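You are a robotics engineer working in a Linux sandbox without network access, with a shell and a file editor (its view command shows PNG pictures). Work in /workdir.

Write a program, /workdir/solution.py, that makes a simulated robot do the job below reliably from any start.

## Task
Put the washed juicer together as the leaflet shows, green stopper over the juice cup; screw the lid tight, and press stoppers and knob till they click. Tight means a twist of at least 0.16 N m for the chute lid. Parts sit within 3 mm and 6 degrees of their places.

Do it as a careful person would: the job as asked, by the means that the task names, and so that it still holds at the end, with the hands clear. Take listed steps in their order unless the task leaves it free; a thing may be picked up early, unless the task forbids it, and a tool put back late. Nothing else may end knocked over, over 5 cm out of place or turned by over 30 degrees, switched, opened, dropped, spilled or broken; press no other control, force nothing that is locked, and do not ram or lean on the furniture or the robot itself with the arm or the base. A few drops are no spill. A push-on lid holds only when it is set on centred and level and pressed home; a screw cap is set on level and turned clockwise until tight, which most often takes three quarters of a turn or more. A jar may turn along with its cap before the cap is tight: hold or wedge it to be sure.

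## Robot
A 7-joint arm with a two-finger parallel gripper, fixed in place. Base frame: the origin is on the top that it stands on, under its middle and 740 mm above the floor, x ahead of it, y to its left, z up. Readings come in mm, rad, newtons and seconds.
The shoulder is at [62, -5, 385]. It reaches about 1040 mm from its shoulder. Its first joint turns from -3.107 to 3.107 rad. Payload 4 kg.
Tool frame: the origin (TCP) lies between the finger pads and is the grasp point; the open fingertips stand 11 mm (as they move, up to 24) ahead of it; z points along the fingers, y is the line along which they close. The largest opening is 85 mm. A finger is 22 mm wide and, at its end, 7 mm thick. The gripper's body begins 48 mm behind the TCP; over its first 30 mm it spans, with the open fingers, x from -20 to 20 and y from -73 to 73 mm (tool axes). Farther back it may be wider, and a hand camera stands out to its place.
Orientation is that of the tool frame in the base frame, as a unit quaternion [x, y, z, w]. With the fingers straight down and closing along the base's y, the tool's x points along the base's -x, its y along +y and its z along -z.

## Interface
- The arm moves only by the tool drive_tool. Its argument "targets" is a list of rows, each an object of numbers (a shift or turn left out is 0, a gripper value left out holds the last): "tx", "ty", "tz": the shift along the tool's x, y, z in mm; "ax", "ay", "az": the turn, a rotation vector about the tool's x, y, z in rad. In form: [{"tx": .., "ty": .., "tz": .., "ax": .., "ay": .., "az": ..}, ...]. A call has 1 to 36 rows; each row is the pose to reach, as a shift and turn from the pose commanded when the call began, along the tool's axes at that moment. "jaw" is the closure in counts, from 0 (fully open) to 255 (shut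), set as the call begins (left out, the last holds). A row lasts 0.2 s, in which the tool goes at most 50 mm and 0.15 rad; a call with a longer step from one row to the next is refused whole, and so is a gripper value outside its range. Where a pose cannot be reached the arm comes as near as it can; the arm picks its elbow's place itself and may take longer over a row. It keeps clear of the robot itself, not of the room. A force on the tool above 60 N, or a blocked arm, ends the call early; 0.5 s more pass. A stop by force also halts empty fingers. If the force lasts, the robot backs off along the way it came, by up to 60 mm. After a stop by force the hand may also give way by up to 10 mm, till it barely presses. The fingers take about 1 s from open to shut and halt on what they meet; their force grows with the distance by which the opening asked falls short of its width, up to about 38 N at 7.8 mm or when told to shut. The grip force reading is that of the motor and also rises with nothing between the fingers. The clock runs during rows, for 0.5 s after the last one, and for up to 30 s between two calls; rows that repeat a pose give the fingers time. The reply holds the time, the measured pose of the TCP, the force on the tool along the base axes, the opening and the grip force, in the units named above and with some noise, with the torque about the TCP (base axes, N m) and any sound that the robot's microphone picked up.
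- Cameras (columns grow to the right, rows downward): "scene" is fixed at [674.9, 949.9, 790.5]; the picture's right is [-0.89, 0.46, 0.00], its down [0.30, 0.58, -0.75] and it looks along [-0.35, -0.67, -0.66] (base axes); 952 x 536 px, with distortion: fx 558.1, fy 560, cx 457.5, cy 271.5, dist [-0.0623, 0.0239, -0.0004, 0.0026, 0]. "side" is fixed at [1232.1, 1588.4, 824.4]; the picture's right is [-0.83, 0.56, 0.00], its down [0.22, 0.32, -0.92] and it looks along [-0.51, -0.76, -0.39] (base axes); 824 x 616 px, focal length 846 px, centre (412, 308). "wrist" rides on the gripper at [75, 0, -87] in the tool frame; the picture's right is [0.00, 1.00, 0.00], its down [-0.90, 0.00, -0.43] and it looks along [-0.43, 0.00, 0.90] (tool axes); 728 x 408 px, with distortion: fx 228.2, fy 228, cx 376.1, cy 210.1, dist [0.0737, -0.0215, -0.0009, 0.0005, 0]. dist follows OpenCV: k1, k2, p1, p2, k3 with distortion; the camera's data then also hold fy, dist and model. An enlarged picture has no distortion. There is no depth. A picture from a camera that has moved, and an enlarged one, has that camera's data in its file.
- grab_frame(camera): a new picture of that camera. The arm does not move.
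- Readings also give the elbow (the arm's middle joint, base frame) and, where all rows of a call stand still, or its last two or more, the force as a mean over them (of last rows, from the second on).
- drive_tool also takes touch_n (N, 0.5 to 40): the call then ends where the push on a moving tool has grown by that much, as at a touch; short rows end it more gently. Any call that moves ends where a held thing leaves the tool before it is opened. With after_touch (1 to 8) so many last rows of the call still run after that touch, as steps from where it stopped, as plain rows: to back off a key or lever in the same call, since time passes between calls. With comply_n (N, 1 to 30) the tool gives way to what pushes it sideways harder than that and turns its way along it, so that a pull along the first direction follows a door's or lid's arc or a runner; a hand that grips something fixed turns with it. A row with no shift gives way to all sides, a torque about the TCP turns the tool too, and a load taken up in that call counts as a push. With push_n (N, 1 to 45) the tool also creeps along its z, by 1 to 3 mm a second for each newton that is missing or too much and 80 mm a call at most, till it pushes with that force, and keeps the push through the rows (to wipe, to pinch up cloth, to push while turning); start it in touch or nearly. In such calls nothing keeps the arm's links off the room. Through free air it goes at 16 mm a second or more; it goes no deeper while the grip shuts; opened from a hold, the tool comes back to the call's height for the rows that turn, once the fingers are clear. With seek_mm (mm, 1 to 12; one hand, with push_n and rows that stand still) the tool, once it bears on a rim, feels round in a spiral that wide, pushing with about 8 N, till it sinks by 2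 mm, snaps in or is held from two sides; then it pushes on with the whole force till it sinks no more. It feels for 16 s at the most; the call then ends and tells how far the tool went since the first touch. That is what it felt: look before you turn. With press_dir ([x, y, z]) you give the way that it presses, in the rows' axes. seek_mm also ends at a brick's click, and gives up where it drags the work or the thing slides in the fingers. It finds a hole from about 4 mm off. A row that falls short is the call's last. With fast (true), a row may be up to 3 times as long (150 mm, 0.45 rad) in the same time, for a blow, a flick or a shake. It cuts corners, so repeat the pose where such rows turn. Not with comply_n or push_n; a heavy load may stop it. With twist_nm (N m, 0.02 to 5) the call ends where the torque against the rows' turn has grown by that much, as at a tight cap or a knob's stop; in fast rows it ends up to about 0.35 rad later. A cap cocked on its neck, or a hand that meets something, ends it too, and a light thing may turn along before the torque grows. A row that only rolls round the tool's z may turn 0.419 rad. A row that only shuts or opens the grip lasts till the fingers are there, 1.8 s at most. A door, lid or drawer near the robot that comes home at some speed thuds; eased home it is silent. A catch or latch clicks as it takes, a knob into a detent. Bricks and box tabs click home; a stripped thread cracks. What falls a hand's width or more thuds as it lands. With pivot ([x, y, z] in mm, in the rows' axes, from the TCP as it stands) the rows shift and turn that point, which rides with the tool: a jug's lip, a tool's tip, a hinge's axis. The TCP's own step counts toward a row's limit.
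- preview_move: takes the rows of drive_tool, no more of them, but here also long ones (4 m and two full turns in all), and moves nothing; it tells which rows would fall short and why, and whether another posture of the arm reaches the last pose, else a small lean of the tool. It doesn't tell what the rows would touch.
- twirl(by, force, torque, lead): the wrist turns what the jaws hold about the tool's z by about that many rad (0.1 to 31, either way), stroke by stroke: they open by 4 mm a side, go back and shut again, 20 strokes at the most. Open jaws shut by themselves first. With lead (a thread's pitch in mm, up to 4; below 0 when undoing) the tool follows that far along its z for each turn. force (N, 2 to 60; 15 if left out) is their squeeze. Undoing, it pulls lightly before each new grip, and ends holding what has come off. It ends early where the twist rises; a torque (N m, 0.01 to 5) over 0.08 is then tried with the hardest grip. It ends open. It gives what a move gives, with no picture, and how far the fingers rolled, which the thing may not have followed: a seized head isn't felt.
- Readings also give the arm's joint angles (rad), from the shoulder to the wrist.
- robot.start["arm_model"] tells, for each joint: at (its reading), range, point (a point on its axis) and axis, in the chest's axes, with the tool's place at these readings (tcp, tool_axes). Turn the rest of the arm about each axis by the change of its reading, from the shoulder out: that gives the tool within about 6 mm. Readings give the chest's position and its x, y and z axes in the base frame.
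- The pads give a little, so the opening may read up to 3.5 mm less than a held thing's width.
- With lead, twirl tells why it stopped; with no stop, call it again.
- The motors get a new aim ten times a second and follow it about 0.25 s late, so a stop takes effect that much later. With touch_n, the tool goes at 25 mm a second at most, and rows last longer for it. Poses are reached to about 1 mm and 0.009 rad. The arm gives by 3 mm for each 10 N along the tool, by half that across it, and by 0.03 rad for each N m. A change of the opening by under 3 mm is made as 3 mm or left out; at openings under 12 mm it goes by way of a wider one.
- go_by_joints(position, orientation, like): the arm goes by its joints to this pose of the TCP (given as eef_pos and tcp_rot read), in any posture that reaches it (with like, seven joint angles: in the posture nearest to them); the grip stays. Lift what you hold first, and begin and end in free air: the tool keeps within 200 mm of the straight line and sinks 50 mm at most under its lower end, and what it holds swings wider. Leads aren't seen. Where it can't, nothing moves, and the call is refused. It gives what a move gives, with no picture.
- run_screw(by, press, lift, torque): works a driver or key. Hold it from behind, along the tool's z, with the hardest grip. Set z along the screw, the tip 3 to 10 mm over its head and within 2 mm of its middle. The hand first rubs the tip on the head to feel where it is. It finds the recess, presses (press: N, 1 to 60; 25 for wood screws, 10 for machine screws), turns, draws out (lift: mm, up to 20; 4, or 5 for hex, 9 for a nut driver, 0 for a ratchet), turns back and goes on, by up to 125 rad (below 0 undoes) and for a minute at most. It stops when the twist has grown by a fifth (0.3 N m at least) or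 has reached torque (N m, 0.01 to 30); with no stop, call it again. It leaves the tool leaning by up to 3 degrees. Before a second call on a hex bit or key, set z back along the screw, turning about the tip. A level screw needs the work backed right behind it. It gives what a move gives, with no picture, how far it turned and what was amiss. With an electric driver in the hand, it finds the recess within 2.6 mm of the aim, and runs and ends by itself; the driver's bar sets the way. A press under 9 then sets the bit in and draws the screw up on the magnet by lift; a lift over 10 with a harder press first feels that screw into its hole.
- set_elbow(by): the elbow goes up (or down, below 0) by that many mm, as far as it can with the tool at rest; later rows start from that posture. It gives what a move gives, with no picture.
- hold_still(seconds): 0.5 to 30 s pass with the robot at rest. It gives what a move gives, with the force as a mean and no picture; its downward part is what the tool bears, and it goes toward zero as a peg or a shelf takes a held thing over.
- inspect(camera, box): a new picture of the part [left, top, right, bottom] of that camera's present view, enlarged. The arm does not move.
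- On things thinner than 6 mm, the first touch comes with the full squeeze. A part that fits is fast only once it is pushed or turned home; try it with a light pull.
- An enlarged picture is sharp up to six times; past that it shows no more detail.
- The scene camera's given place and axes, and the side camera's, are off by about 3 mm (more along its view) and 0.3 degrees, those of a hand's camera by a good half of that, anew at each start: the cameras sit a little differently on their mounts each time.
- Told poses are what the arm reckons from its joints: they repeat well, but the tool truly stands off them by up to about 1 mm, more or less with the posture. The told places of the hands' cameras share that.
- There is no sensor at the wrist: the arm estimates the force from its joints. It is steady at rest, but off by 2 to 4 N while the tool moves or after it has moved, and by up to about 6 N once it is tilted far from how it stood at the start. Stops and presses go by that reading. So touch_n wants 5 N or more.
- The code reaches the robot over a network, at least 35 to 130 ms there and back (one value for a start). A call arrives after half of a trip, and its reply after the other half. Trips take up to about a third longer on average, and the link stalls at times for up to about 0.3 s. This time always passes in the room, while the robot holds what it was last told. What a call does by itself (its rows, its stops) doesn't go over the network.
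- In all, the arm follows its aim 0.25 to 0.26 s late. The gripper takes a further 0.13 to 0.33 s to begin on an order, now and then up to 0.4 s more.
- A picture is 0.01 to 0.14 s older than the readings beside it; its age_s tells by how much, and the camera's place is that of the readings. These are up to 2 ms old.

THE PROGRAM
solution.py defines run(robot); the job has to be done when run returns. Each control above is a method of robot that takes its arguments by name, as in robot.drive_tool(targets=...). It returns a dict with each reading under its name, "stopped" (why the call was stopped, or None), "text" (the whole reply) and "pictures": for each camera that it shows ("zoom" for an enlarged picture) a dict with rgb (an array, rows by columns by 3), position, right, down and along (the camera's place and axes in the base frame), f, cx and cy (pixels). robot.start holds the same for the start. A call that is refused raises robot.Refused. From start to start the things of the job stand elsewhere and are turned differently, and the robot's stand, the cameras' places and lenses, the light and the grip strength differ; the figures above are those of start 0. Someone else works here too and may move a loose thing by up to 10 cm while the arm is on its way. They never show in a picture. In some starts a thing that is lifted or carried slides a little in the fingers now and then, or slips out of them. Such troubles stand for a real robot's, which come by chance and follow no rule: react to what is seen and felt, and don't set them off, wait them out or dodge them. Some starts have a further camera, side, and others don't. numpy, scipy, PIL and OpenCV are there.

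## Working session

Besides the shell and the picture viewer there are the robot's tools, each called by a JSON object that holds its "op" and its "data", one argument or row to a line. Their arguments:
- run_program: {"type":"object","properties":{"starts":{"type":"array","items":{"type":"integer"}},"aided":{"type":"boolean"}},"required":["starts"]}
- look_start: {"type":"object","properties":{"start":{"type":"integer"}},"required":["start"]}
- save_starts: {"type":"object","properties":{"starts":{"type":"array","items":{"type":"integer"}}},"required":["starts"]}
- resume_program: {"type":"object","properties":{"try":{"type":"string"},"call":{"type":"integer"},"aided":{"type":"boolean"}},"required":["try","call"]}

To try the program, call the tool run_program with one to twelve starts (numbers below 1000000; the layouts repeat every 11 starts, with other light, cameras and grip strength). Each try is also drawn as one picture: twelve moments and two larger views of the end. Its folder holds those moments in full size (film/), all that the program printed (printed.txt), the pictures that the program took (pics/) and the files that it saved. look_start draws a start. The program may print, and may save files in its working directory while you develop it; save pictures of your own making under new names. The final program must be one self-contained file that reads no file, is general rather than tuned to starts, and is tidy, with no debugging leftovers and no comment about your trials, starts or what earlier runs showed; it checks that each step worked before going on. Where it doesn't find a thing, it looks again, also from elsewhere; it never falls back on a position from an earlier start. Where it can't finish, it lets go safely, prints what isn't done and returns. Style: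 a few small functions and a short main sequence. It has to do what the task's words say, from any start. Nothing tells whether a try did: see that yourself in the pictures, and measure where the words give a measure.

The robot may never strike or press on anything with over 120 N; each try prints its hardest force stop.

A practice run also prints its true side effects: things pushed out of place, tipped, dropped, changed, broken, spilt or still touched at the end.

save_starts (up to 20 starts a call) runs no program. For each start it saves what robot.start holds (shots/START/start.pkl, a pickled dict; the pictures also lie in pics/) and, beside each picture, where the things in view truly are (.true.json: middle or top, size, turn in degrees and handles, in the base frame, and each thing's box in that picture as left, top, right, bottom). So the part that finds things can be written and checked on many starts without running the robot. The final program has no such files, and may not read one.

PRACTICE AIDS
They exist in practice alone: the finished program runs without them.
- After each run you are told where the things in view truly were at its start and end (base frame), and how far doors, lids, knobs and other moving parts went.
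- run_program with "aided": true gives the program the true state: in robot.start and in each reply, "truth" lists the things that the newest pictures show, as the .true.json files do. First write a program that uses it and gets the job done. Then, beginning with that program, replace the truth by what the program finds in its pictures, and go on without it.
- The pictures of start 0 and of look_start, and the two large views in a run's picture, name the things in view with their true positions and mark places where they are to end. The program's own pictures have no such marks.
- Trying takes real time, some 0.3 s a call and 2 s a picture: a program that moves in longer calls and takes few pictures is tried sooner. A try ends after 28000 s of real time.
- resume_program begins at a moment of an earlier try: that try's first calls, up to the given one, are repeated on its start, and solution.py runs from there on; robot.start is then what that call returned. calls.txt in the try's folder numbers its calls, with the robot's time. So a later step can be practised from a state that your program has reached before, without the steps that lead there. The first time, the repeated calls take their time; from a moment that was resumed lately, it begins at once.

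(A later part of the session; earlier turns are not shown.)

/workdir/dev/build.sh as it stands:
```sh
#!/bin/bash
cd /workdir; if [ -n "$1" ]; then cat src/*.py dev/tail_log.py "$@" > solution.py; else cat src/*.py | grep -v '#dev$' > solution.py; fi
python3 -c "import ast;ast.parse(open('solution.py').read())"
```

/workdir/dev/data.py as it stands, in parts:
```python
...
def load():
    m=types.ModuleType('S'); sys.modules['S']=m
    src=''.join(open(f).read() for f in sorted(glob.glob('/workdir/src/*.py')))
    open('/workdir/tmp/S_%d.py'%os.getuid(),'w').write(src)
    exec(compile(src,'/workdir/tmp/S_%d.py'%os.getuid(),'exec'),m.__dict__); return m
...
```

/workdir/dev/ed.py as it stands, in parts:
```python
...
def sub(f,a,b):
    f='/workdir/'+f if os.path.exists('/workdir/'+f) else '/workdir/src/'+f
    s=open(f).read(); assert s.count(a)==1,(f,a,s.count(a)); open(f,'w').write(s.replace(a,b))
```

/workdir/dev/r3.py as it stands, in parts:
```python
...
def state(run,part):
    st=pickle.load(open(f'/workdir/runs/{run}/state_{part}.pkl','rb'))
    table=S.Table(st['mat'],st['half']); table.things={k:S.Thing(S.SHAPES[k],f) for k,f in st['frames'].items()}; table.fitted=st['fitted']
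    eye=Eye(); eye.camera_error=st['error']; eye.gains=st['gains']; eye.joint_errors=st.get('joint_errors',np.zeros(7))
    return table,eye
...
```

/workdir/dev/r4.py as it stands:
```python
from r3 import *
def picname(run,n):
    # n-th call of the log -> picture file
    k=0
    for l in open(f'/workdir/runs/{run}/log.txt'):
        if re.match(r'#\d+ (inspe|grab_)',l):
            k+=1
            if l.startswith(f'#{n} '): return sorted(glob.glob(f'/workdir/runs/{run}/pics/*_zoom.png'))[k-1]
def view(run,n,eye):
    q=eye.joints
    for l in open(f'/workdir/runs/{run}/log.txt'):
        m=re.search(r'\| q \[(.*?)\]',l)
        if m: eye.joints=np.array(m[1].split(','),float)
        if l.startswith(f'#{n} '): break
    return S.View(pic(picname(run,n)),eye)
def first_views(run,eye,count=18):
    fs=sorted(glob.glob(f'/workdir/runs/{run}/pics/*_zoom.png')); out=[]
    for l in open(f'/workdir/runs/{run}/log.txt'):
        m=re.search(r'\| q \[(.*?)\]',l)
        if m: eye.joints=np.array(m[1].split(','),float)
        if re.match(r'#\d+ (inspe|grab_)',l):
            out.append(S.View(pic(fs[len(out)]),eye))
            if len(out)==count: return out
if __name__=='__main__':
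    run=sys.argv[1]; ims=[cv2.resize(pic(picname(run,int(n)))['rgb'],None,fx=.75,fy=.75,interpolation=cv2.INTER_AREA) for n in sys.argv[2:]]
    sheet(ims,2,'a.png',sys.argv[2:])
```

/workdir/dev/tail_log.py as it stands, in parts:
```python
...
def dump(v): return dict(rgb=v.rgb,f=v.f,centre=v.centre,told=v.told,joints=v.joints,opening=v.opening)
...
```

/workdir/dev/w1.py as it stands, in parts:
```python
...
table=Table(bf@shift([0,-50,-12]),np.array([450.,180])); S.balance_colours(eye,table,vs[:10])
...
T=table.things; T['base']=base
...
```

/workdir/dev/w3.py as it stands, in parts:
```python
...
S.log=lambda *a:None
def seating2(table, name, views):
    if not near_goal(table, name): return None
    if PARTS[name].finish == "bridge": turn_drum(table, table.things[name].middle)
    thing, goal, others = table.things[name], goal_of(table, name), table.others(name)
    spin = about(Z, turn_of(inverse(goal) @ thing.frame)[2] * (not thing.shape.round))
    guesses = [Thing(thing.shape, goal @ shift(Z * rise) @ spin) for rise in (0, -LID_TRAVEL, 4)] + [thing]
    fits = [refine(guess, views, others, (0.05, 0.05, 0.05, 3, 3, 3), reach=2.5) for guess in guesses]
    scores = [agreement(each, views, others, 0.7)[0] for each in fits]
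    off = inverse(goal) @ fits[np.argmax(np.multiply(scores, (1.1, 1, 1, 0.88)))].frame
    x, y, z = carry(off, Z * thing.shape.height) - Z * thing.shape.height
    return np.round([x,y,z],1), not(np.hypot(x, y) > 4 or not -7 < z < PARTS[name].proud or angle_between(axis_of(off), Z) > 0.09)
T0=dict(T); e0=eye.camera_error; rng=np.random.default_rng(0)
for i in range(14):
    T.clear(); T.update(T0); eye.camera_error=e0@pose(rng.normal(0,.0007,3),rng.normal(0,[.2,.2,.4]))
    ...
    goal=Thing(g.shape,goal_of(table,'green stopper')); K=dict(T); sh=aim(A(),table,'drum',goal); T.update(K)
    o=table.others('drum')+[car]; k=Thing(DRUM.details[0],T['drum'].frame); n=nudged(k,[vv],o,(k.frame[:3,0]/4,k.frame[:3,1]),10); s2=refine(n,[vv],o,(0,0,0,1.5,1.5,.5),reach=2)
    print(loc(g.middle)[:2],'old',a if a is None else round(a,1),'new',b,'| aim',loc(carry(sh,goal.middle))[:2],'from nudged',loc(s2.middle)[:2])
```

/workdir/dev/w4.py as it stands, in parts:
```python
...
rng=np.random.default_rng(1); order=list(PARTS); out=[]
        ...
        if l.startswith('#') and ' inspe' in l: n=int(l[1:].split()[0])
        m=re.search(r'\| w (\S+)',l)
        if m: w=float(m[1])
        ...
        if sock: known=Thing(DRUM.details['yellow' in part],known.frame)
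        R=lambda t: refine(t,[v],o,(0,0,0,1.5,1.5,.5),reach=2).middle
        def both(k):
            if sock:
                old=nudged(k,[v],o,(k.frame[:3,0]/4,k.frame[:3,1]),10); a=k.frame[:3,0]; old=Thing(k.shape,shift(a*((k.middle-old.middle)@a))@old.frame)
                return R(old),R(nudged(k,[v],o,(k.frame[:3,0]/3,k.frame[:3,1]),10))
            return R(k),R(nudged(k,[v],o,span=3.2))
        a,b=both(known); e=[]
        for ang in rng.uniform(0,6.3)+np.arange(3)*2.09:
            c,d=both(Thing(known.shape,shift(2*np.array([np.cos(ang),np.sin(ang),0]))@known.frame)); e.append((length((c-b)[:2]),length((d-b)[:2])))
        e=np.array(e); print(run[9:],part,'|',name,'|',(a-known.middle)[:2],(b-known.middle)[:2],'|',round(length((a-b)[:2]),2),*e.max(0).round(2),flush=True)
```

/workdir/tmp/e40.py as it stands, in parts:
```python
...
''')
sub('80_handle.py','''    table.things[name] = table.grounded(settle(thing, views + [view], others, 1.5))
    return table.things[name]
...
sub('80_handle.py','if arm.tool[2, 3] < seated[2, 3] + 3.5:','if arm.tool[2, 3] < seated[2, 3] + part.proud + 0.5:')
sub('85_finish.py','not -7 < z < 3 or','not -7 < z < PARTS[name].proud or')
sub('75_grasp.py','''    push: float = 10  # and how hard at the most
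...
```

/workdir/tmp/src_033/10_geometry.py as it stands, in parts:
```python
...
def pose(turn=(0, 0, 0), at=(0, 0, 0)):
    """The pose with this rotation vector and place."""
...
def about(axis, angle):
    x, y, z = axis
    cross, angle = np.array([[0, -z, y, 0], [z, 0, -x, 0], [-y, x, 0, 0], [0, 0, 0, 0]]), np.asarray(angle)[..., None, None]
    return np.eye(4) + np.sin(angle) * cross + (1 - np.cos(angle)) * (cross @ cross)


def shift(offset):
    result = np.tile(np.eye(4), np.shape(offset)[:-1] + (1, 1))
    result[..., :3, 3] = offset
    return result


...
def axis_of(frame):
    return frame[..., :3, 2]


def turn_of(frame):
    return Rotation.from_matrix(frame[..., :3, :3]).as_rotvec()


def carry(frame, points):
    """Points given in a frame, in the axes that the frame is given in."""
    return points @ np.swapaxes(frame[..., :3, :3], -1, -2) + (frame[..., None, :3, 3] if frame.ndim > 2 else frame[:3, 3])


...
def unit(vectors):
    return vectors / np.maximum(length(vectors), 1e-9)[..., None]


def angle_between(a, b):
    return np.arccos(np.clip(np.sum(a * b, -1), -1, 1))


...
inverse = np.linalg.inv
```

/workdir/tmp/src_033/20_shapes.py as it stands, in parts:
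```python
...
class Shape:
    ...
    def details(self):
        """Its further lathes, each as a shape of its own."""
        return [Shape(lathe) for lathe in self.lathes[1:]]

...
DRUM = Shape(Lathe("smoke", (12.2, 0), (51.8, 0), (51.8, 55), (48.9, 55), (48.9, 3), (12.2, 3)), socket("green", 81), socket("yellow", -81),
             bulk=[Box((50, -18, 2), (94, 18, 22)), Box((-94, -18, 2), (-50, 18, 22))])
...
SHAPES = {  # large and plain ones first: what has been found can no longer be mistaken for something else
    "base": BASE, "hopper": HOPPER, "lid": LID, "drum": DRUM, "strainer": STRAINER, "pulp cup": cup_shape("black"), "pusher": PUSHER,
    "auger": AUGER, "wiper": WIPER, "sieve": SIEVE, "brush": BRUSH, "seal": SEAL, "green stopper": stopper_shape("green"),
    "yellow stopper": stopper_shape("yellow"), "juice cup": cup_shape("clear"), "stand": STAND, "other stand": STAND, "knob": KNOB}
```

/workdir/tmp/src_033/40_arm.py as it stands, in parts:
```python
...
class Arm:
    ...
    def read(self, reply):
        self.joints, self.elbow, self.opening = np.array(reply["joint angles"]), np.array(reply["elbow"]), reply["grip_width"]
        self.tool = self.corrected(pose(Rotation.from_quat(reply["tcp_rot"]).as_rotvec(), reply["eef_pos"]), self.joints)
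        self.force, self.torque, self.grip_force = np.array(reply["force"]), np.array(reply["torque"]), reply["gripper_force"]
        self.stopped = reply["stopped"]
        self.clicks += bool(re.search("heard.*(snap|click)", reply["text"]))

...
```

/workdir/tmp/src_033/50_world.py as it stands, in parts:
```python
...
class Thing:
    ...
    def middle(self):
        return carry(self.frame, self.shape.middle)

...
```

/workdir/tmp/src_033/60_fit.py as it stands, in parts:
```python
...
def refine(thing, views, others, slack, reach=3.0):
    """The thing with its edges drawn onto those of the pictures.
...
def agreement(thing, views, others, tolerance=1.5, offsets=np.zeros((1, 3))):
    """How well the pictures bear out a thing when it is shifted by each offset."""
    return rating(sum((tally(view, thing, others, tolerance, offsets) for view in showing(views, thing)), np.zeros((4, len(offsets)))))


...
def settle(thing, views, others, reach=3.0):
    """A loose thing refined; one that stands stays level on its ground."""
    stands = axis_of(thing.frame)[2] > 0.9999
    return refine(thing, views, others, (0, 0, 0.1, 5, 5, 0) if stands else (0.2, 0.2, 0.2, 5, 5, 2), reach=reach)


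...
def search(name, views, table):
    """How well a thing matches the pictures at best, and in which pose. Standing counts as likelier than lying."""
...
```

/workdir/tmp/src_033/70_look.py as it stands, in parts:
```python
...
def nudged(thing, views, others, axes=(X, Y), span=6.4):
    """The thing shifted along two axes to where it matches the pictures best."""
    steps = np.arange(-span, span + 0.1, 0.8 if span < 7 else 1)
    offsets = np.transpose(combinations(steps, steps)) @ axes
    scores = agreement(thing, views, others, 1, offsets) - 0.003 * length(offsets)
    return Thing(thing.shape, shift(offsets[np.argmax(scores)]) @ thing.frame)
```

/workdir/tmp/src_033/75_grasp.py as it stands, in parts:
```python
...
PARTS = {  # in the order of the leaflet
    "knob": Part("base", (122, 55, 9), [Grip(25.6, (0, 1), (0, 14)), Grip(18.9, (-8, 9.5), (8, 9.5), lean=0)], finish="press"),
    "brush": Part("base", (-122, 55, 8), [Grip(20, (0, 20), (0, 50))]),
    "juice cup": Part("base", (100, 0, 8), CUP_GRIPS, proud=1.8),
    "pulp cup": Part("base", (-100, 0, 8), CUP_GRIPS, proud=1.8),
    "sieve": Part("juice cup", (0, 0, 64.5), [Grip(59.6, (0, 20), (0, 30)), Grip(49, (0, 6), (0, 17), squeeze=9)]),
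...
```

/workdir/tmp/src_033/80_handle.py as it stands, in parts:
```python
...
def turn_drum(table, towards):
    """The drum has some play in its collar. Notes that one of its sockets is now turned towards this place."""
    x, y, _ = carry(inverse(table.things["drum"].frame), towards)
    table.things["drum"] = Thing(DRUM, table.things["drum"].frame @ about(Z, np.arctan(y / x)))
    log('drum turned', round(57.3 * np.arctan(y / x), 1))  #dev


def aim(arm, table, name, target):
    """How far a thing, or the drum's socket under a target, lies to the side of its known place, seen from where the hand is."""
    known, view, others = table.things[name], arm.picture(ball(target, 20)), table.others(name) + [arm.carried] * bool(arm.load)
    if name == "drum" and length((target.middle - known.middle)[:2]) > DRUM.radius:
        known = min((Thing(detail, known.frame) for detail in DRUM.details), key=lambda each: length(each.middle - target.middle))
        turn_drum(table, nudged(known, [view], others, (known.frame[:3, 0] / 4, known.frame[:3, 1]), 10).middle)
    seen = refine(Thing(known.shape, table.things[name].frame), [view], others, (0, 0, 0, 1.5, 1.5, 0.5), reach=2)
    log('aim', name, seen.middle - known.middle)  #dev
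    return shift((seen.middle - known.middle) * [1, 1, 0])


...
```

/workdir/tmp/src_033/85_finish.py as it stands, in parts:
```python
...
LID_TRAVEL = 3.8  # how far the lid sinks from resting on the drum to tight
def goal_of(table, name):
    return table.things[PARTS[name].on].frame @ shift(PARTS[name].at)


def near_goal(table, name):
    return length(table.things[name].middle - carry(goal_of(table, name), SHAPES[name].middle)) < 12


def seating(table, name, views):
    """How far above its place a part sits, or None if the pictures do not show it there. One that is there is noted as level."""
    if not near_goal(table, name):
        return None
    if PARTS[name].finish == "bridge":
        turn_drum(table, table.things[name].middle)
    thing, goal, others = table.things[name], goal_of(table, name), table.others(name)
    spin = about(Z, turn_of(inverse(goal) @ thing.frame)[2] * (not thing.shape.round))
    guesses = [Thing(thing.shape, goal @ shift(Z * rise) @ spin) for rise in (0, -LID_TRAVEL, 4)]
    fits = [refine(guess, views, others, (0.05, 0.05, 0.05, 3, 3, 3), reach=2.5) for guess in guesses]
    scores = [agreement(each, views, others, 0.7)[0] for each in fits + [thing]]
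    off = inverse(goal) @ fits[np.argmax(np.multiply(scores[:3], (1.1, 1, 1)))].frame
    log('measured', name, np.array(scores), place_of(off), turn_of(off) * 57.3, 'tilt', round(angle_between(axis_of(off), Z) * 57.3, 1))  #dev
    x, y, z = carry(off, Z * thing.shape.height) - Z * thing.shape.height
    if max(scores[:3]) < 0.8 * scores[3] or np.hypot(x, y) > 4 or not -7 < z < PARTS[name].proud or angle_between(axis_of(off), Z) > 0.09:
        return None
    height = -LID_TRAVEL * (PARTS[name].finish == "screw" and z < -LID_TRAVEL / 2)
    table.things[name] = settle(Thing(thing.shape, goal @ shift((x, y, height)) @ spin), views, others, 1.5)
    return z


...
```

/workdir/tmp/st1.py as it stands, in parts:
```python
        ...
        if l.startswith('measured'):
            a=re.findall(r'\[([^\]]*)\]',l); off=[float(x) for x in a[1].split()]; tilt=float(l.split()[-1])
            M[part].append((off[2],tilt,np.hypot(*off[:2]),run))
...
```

```bash
cd /workdir && export OMP_NUM_THREADS=1 OPENBLAS_NUM_THREADS=1 && python3 - <<'EOF'
s=open('dev/w4.py').read()
a=s.index("        R=lambda"); 
s=s[:a]+'''        R=lambda t: refine(t,[v],o,(0,0,0,1.5,1.5,.5),reach=2)
        def both(k):
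            if sock:
                old=nudged(k,[v],o,(k.frame[:3,0]/4,k.frame[:3,1]),10); a=k.frame[:3,0]; k=Thing(k.shape,shift(a*((k.middle-old.middle)@a))@old.frame)
            p,q=R(k),R(nudged(k,[v],o,span=3.2))
            return [*p.middle[:2],*q.middle[:2],agreement(p,[v],o,.7)[0],agreement(q,[v],o,.7)[0]]
        rows=[both(known)]+[both(Thing(known.shape,shift(2*np.array([np.cos(ang),np.sin(ang),0]))@known.frame)) for ang in rng.uniform(0,6.3)+np.arange(3)*2.09]
        out.append((run[9:],part,name,np.array(rows)))
pickle.dump(out,open(f'/workdir/tmp/w5_{sys.argv[1]}.pkl','wb'))
'''
open('dev/w5.py','w').write(s)
s=open('dev/w3.py').read(); a=s.index('def seating2'); b=s.index('T0=dict')
s=s[:a]+'''def seating2(table, name, views):
    if not near_goal(table, name): return None
    if PARTS[name].finish == "bridge": turn_drum(table, table.things[name].middle)
    thing, goal, others = table.things[name], goal_of(table, name), table.others(name)
    spin = about(Z, turn_of(inverse(goal) @ thing.frame)[2] * (not thing.shape.round))
    aside = carry(inverse(goal), thing.middle) * [1, 1, 0]
    guesses = [Thing(thing.shape, goal @ shift(offset) @ spin) for offset in (0 * Z, aside, -LID_TRAVEL * Z, 4 * Z)]
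    fits = [refine(guess, views, others, (0.05, 0.05, 0.05, 3, 3, 3), reach=2.5) for guess in guesses] + [thing]
    scores = [agreement(each, views, others, 0.7)[0] for each in fits]
    off = inverse(goal) @ fits[np.argmax(np.multiply(scores, (1.1, 1, 1, 1, 0.85)))].frame
    x, y, z = carry(off, Z * thing.shape.height) - Z * thing.shape.height
    return np.round([x,y,z],1), not(np.hypot(x, y) > 4 or not -7 < z < PARTS[name].proud or angle_between(axis_of(off), Z) > 0.09)
'''+s[b:]
s=s[:s.index("    o=table.others('drum')+[car]")]+'''    o=table.others('drum')+[car]; k=Thing(DRUM.details[0],T['drum'].frame); turn_drum(table,nudged(k,[vv],o,(k.frame[:3,0]/4,k.frame[:3,1]),10).middle); k=Thing(k.shape,T['drum'].frame)
    p,q=(refine(n,[vv],o,(0,0,0,1.5,1.5,.5),reach=2) for n in (k,nudged(k,[vv],o,span=3.2)))
    print('old',a if a is None else round(a,1),'new',b,'| aim',loc(p.middle)[:2],loc(q.middle)[:2],agreement(p,[vv],o,.7),agreement(q,[vv],o,.7))
'''
open('dev/w6.py','w').write(s)
EOF
cd dev && (timeout 400 python3 w5.py 031_start110 031_start112 031_start113 031_start114 031_start115 & timeout 400 python3 w5.py 031_start116 031_start117 031_start118 031_start119 031_start120; wait); timeout 200 python3 w6.py; cd ..; python3 - <<'EOF'
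import pickle,glob,numpy as np,collections
np.set_printoptions(suppress=True,precision=2,linewidth=200)
R=[r for f in glob.glob('tmp/w5_*.pkl') for r in pickle.load(open(f,'rb'))]
L=lambda v: np.hypot(v[...,0],v[...,1])
print('nominal, where the two differ:')
for run,part,name,r in R:
    d=L(r[0,:2]-r[0,2:4])
    if d>.7 and r[0,5]>1.05*r[0,4]: print(' ',run,part,name,round(d,1),r[0,4:])
for ratio,add in ((9,9),(1.2,.05),(1.2,.1),(1.15,.08)):
    D=collections.defaultdict(list); nom=0
    for run,part,name,r in R:
        pick=np.where((r[:,5]>ratio*r[:,4]+add)[:,None],r[:,2:4],r[:,:2]); e=L(pick-r[0,:2]); nom+=e[0]>.7; D[part+'/'+name]+=list(e[1:])
    print(ratio,add,'nominal changed',nom,'perturbed >2.5:',sum((np.array(v)>2.5).sum() for v in D.values()),'>1.2:',sum((np.array(v)>1.2).sum() for v in D.values()),'max',max(max(v) for v in D.values()).round(1),{k[:13]:int((np.array(v)>2.5).sum()) for k,v in D.items() if (np.array(v)>2.5).any()})
EOF
```

```text
[301.95  97.83  88.  ] [-0.24 -1.02 -1.22] [-1.14  1.86  3.28]
old -2.3 new (array([-2.3, -0.1, -0.5]), True) | aim [83.45  1.32] [78.97  1.25] [0.29] [0.57]
old 0.1 new (array([-1. , -0.4,  0.1]), True) | aim [78.79  1.07] [78.7   1.08] [0.58] [0.58]
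old -2.3 new (array([-2.3, -0.2, -1.4]), True) | aim [79.28  1.41] [79.18  1.41] [0.58] [0.58]
old 0.2 new (array([-1.6, -0.1,  0.2]), True) | aim [78.99  1.08] [78.9   1.06] [0.58] [0.58]
old -2.7 new (array([-2.5, -0.1, -0.6]), True) | aim [83.52  1.4 ] [78.98  1.38] [0.3] [0.57]
old -2.4 new (array([-3. , -0.3, -1.9]), True) | aim [83.83  1.83] [79.3   1.59] [0.28] [0.58]
old 2.8 new (array([-2. , -0.1, -0.3]), True) | aim [79.    1.17] [78.86  1.17] [0.58] [0.58]
old 0.1 new (array([-1.3, -0.1,  0.1]), True) | aim [79.01  1.2 ] [78.91  1.2 ] [0.57] [0.57]
old None new (array([-2. , -0.1, -0.6]), True) | aim [79.28  1.44] [79.13  1.45] [0.57] [0.57]
old None new (array([-3. , -0. , -0.1]), True) | aim [83.43  0.86] [78.83  0.92] [0.31] [0.58]
old None new (array([-2.7, -0.1, -0.3]), True) | aim [83.35  0.88] [78.83  0.93] [0.3] [0.58]
old None new (array([-2.3, -0. , -1.6]), True) | aim [79.21  1.77] [79.06  1.77] [0.58] [0.57]
old -0.3 new (array([-1.8, -0.1, -0.3]), True) | aim [79.27  0.9 ] [79.23  0.88] [0.58] [0.58]
old -0.5 new (array([-0.9, -0.4, -0.5]), True) | aim [82.96  1.41] [78.5   1.19] [0.29] [0.57]
nominal, where the two differ:
  113 strainer drum 1.3 [0.3  0.33]
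  114 pulp cup base 3.8 [0.13 0.16]
  114 yellow stopper drum 4.4 [0.41 0.55]
  115 yellow stopper drum 2.9 [0.49 0.56]
  115 auger base 2.6 [0.09 0.12]
9 9 nominal changed 0 perturbed >2.5: 36 >1.2: 165 max 4.1 {'knob/knob': 1, 'pulp cup/base': 4, 'sieve/juice c': 7, 'green stopper': 1, 'wiper/drum': 5, 'strainer/drum': 14, 'auger/base': 2, 'lid/drum': 2}
1.2 0.05 nominal changed 1 perturbed >2.5: 22 >1.2: 127 max 4.3 {'pulp cup/base': 4, 'sieve/juice c': 7, 'yellow stoppe': 1, 'seal/base': 1, 'strainer/drum': 4, 'auger/base': 3, 'lid/drum': 2}
1.2 0.1 nominal changed 0 perturbed >2.5: 22 >1.2: 136 max 3.4 {'pulp cup/base': 4, 'sieve/juice c': 7, 'strainer/drum': 6, 'auger/base': 3, 'lid/drum': 2}
1.15 0.08 nominal changed 0 perturbed >2.5: 21 >1.2: 127 max 3.6 {'pulp cup/base': 3, 'sieve/juice c': 7, 'yellow stoppe': 1, 'seal/base': 1, 'strainer/drum': 4, 'auger/base': 3, 'lid/drum': 2}
```

```bash
cd /workdir && export OMP_NUM_THREADS=1 OPENBLAS_NUM_THREADS=1 && cat > tmp/e41.py <<'EOF'
from ed import sub
sub('80_handle.py','''    seen = refine(Thing(known.shape, table.things[name].frame), [view], others, (0, 0, 0, 1.5, 1.5, 0.5), reach=2)
''','''    seen = sighted(Thing(known.shape, table.things[name].frame), view, others)
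''')
sub('80_handle.py','''def aim(arm, table, name, target):''','''def sighted(thing, view, others):
    """A standing thing drawn onto the nearest edges of a picture, or onto others a little farther off if those match much better."""
    starts = thing, nudged(thing, [view], others, span=3.2)
    near, far = (refine(start, [view], others, (0, 0, 0, 1.5, 1.5, 0.5), reach=2) for start in starts)
    return far if agreement(far, [view], others, 0.7)[0] > 1.2 * agreement(near, [view], others, 0.7)[0] + 0.1 else near


def aim(arm, table, name, target):''')
sub('85_finish.py','''    guesses = [Thing(thing.shape, goal @ shift(Z * rise) @ spin) for rise in (0, -LID_TRAVEL, 4)]
    fits = [refine(guess, views, others, (0.05, 0.05, 0.05, 3, 3, 3), reach=2.5) for guess in guesses]
    scores = [agreement(each, views, others, 0.7)[0] for each in fits + [thing]]
    off = inverse(goal) @ fits[np.argmax(np.multiply(scores[:3], (1.1, 1, 1)))].frame
''','''    aside = carry(inverse(goal), thing.middle) * [1, 1, 0]
    guesses = [Thing(thing.shape, goal @ shift(offset) @ spin) for offset in (0 * Z, aside, -LID_TRAVEL * Z, 4 * Z)]
    fits = [refine(guess, views, others, (0.05, 0.05, 0.05, 3, 3, 3), reach=2.5) for guess in guesses] + [thing]
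    scores = [agreement(each, views, others, 0.7)[0] for each in fits]
    off = inverse(goal) @ fits[np.argmax(np.multiply(scores, (1.1, 1, 1, 1, 0.85)))].frame
''')
sub('85_finish.py','''    if max(scores[:3]) < 0.8 * scores[3] or np.hypot(x, y) > 4 or not''','''    if np.hypot(x, y) > 4 or not''')
EOF
PYTHONPATH=dev python3 tmp/e41.py && cat > dev/w7.py <<'EOF'
from r4 import *
from S import *
order=list(PARTS); seen=[]
S.log=lambda *a: seen.append(a)
for run in sys.argv[1:]:
    L=open(f'/workdir/runs/{run}/log.txt').read().split('\n'); part=None; ins=[]
    for i,l in enumerate(L):
        if l.startswith('====='): part=l[6:]
        if l.startswith('#') and ' inspe' in l: ins.append(int(l[1:].split()[0]))
        m=re.search(r'\| w (\S+)',l)
        if m: w=float(m[1])
        if l.startswith('study '): a=re.findall(r'\[([^\]]*)\]',l); mid,ax=(np.array(x.split(),float) for x in a[1:3])
        if not l.startswith('measured '): continue
        table,eye=state(run,order[order.index(part)-1] if part!='knob' else 'survey'); eye.opening=w; T=table.things
        vs=[view(run,n,eye) for n in ins[-2:]]; sh=SHAPES[part]
        turn=pose(unit(np.cross(Z,ax)+1e-9*X)*angle_between(Z,unit(ax)))
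        T[part]=Thing(sh,shift(mid)@turn@shift(-sh.middle)@(np.eye(4) if sh.round else about(Z,turn_of(goal_of(table,part))[2])))
        if not sh.round: T[part]=settle(T[part],vs,table.others(part))
        z=seating(table,part,vs); oz=float(re.findall(r'\[([^\]]*)\]',l)[1].split()[2]); m=[s for s in seen if s[0]=='measured'][-1]
        print(run[9:],part,'old',oz,'new',z if z is None else round(z,2),m[2],m[3],m[-1],'DIFF' if z is None or abs(z-oz)>.7 else '',flush=True)
EOF
cd dev && (timeout 330 python3 w7.py 031_start111 031_start112 031_start113 031_start114 > ../tmp/w7a.txt 2>&1 & timeout 330 python3 w7.py 031_start116 031_start117 031_start118 031_start119 > ../tmp/w7b.txt 2>&1; wait); cd ..; cat tmp/w7?.txt | wc -l; cat tmp/w7?.txt | grep -E "DIFF|Error|111 pulp|111 green| lid "
```

```text
123
111 pulp cup old 2.67 new None [0.41 0.44 0.42 0.49 0.45] [-1.62  1.4   2.67] 2.5 DIFF
111 green stopper old -1.01 new -1.01 [0.7  0.7  0.7  0.69 0.7 ] [ 1.48  0.03 -1.01] 0.2 
112 lid old -0.42 new -0.42 [0.6  0.6  0.6  0.6  0.55] [ 0.27 -0.34 -0.42] 0.1 
112 lid old -4.49 new -4.49 [0.59 0.59 0.59 0.56 0.56] [ 0.   -0.79 -4.49] 0.0 
113 lid old -0.43 new -0.43 [0.54 0.54 0.54 0.54 0.51] [ 0.69 -0.28 -0.43] 0.1 
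113 lid old -4.35 new -4.36 [0.52 0.52 0.52 0.43 0.52] [ 0.3   0.2  -4.35] 0.2 
114 lid old -0.77 new -0.78 [0.59 0.59 0.59 0.59 0.57] [ 0.7   0.53 -0.77] 0.1 
114 lid old -4.53 new -4.53 [0.61 0.61 0.61 0.42 0.59] [ 0.38  1.3  -4.53] 0.1 
116 lid old -0.73 new -0.73 [0.58 0.58 0.58 0.58 0.61] [-0.67  0.43 -0.73] 0.1 
116 lid old -4.59 new -4.59 [0.6  0.6  0.61 0.36 0.62] [-0.99 -0.05 -4.59] 0.1 
117 lid old -0.62 new -0.62 [0.49 0.49 0.49 0.49 0.5 ] [-0.01 -0.   -0.62] 0.2 
117 lid old -4.57 new -4.57 [0.49 0.49 0.49 0.32 0.51] [ 0.7   0.06 -4.57] 0.1 
118 lid old -0.3 new -0.3 [0.58 0.58 0.58 0.58 0.54] [-0.67  0.1  -0.3 ] 0.1 
118 lid old -4.16 new -4.16 [0.61 0.61 0.61 0.38 0.56] [ 0.49  0.87 -4.16] 0.1 
119 lid old 0.07 new 0.07 [0.6  0.59 0.59 0.6  0.55] [-0.41  0.7   0.07] 0.2 
119 lid old -4.13 new -4.13 [0.63 0.63 0.62 0.39 0.58] [ 0.5   0.   -4.13] 0.2 
```

```bash
cd /workdir && cp -r src tmp/src_034 && dev/build.sh && diff tmp/solution_033.py solution.py; awk 'length>150' solution.py | wc -l; python3 -c "import solution" && rm -rf __pycache__
```

```text
1531a1532,1538
> def sighted(thing, view, others):
>     """A standing thing drawn onto the nearest edges of a picture, or onto others a little farther off if those match much better."""
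>     starts = thing, nudged(thing, [view], others, span=3.2)
>     near, far = (refine(start, [view], others, (0, 0, 0, 1.5, 1.5, 0.5), reach=2) for start in starts)
>     return far if agreement(far, [view], others, 0.7)[0] > 1.2 * agreement(near, [view], others, 0.7)[0] + 0.1 else near
> 
> 
1538c1545
<     seen = refine(Thing(known.shape, table.things[name].frame), [view], others, (0, 0, 0, 1.5, 1.5, 0.5), reach=2)
---
>     seen = sighted(Thing(known.shape, table.things[name].frame), view, others)
1638,1641c1645,1649
<     guesses = [Thing(thing.shape, goal @ shift(Z * rise) @ spin) for rise in (0, -LID_TRAVEL, 4)]
<     fits = [refine(guess, views, others, (0.05, 0.05, 0.05, 3, 3, 3), reach=2.5) for guess in guesses]
<     scores = [agreement(each, views, others, 0.7)[0] for each in fits + [thing]]
<     off = inverse(goal) @ fits[np.argmax(np.multiply(scores[:3], (1.1, 1, 1)))].frame
---
>     aside = carry(inverse(goal), thing.middle) * [1, 1, 0]
>     guesses = [Thing(thing.shape, goal @ shift(offset) @ spin) for offset in (0 * Z, aside, -LID_TRAVEL * Z, 4 * Z)]
>     fits = [refine(guess, views, others, (0.05, 0.05, 0.05, 3, 3, 3), reach=2.5) for guess in guesses] + [thing]
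>     scores = [agreement(each, views, others, 0.7)[0] for each in fits]
>     off = inverse(goal) @ fits[np.argmax(np.multiply(scores, (1.1, 1, 1, 1, 0.85)))].frame
1643c1651
<     if max(scores[:3]) < 0.8 * scores[3] or np.hypot(x, y) > 4 or not -7 < z < PARTS[name].proud or angle_between(axis_of(off), Z) > 0.09:
---
>     if np.hypot(x, y) > 4 or not -7 < z < PARTS[name].proud or angle_between(axis_of(off), Z) > 0.09:
0
```

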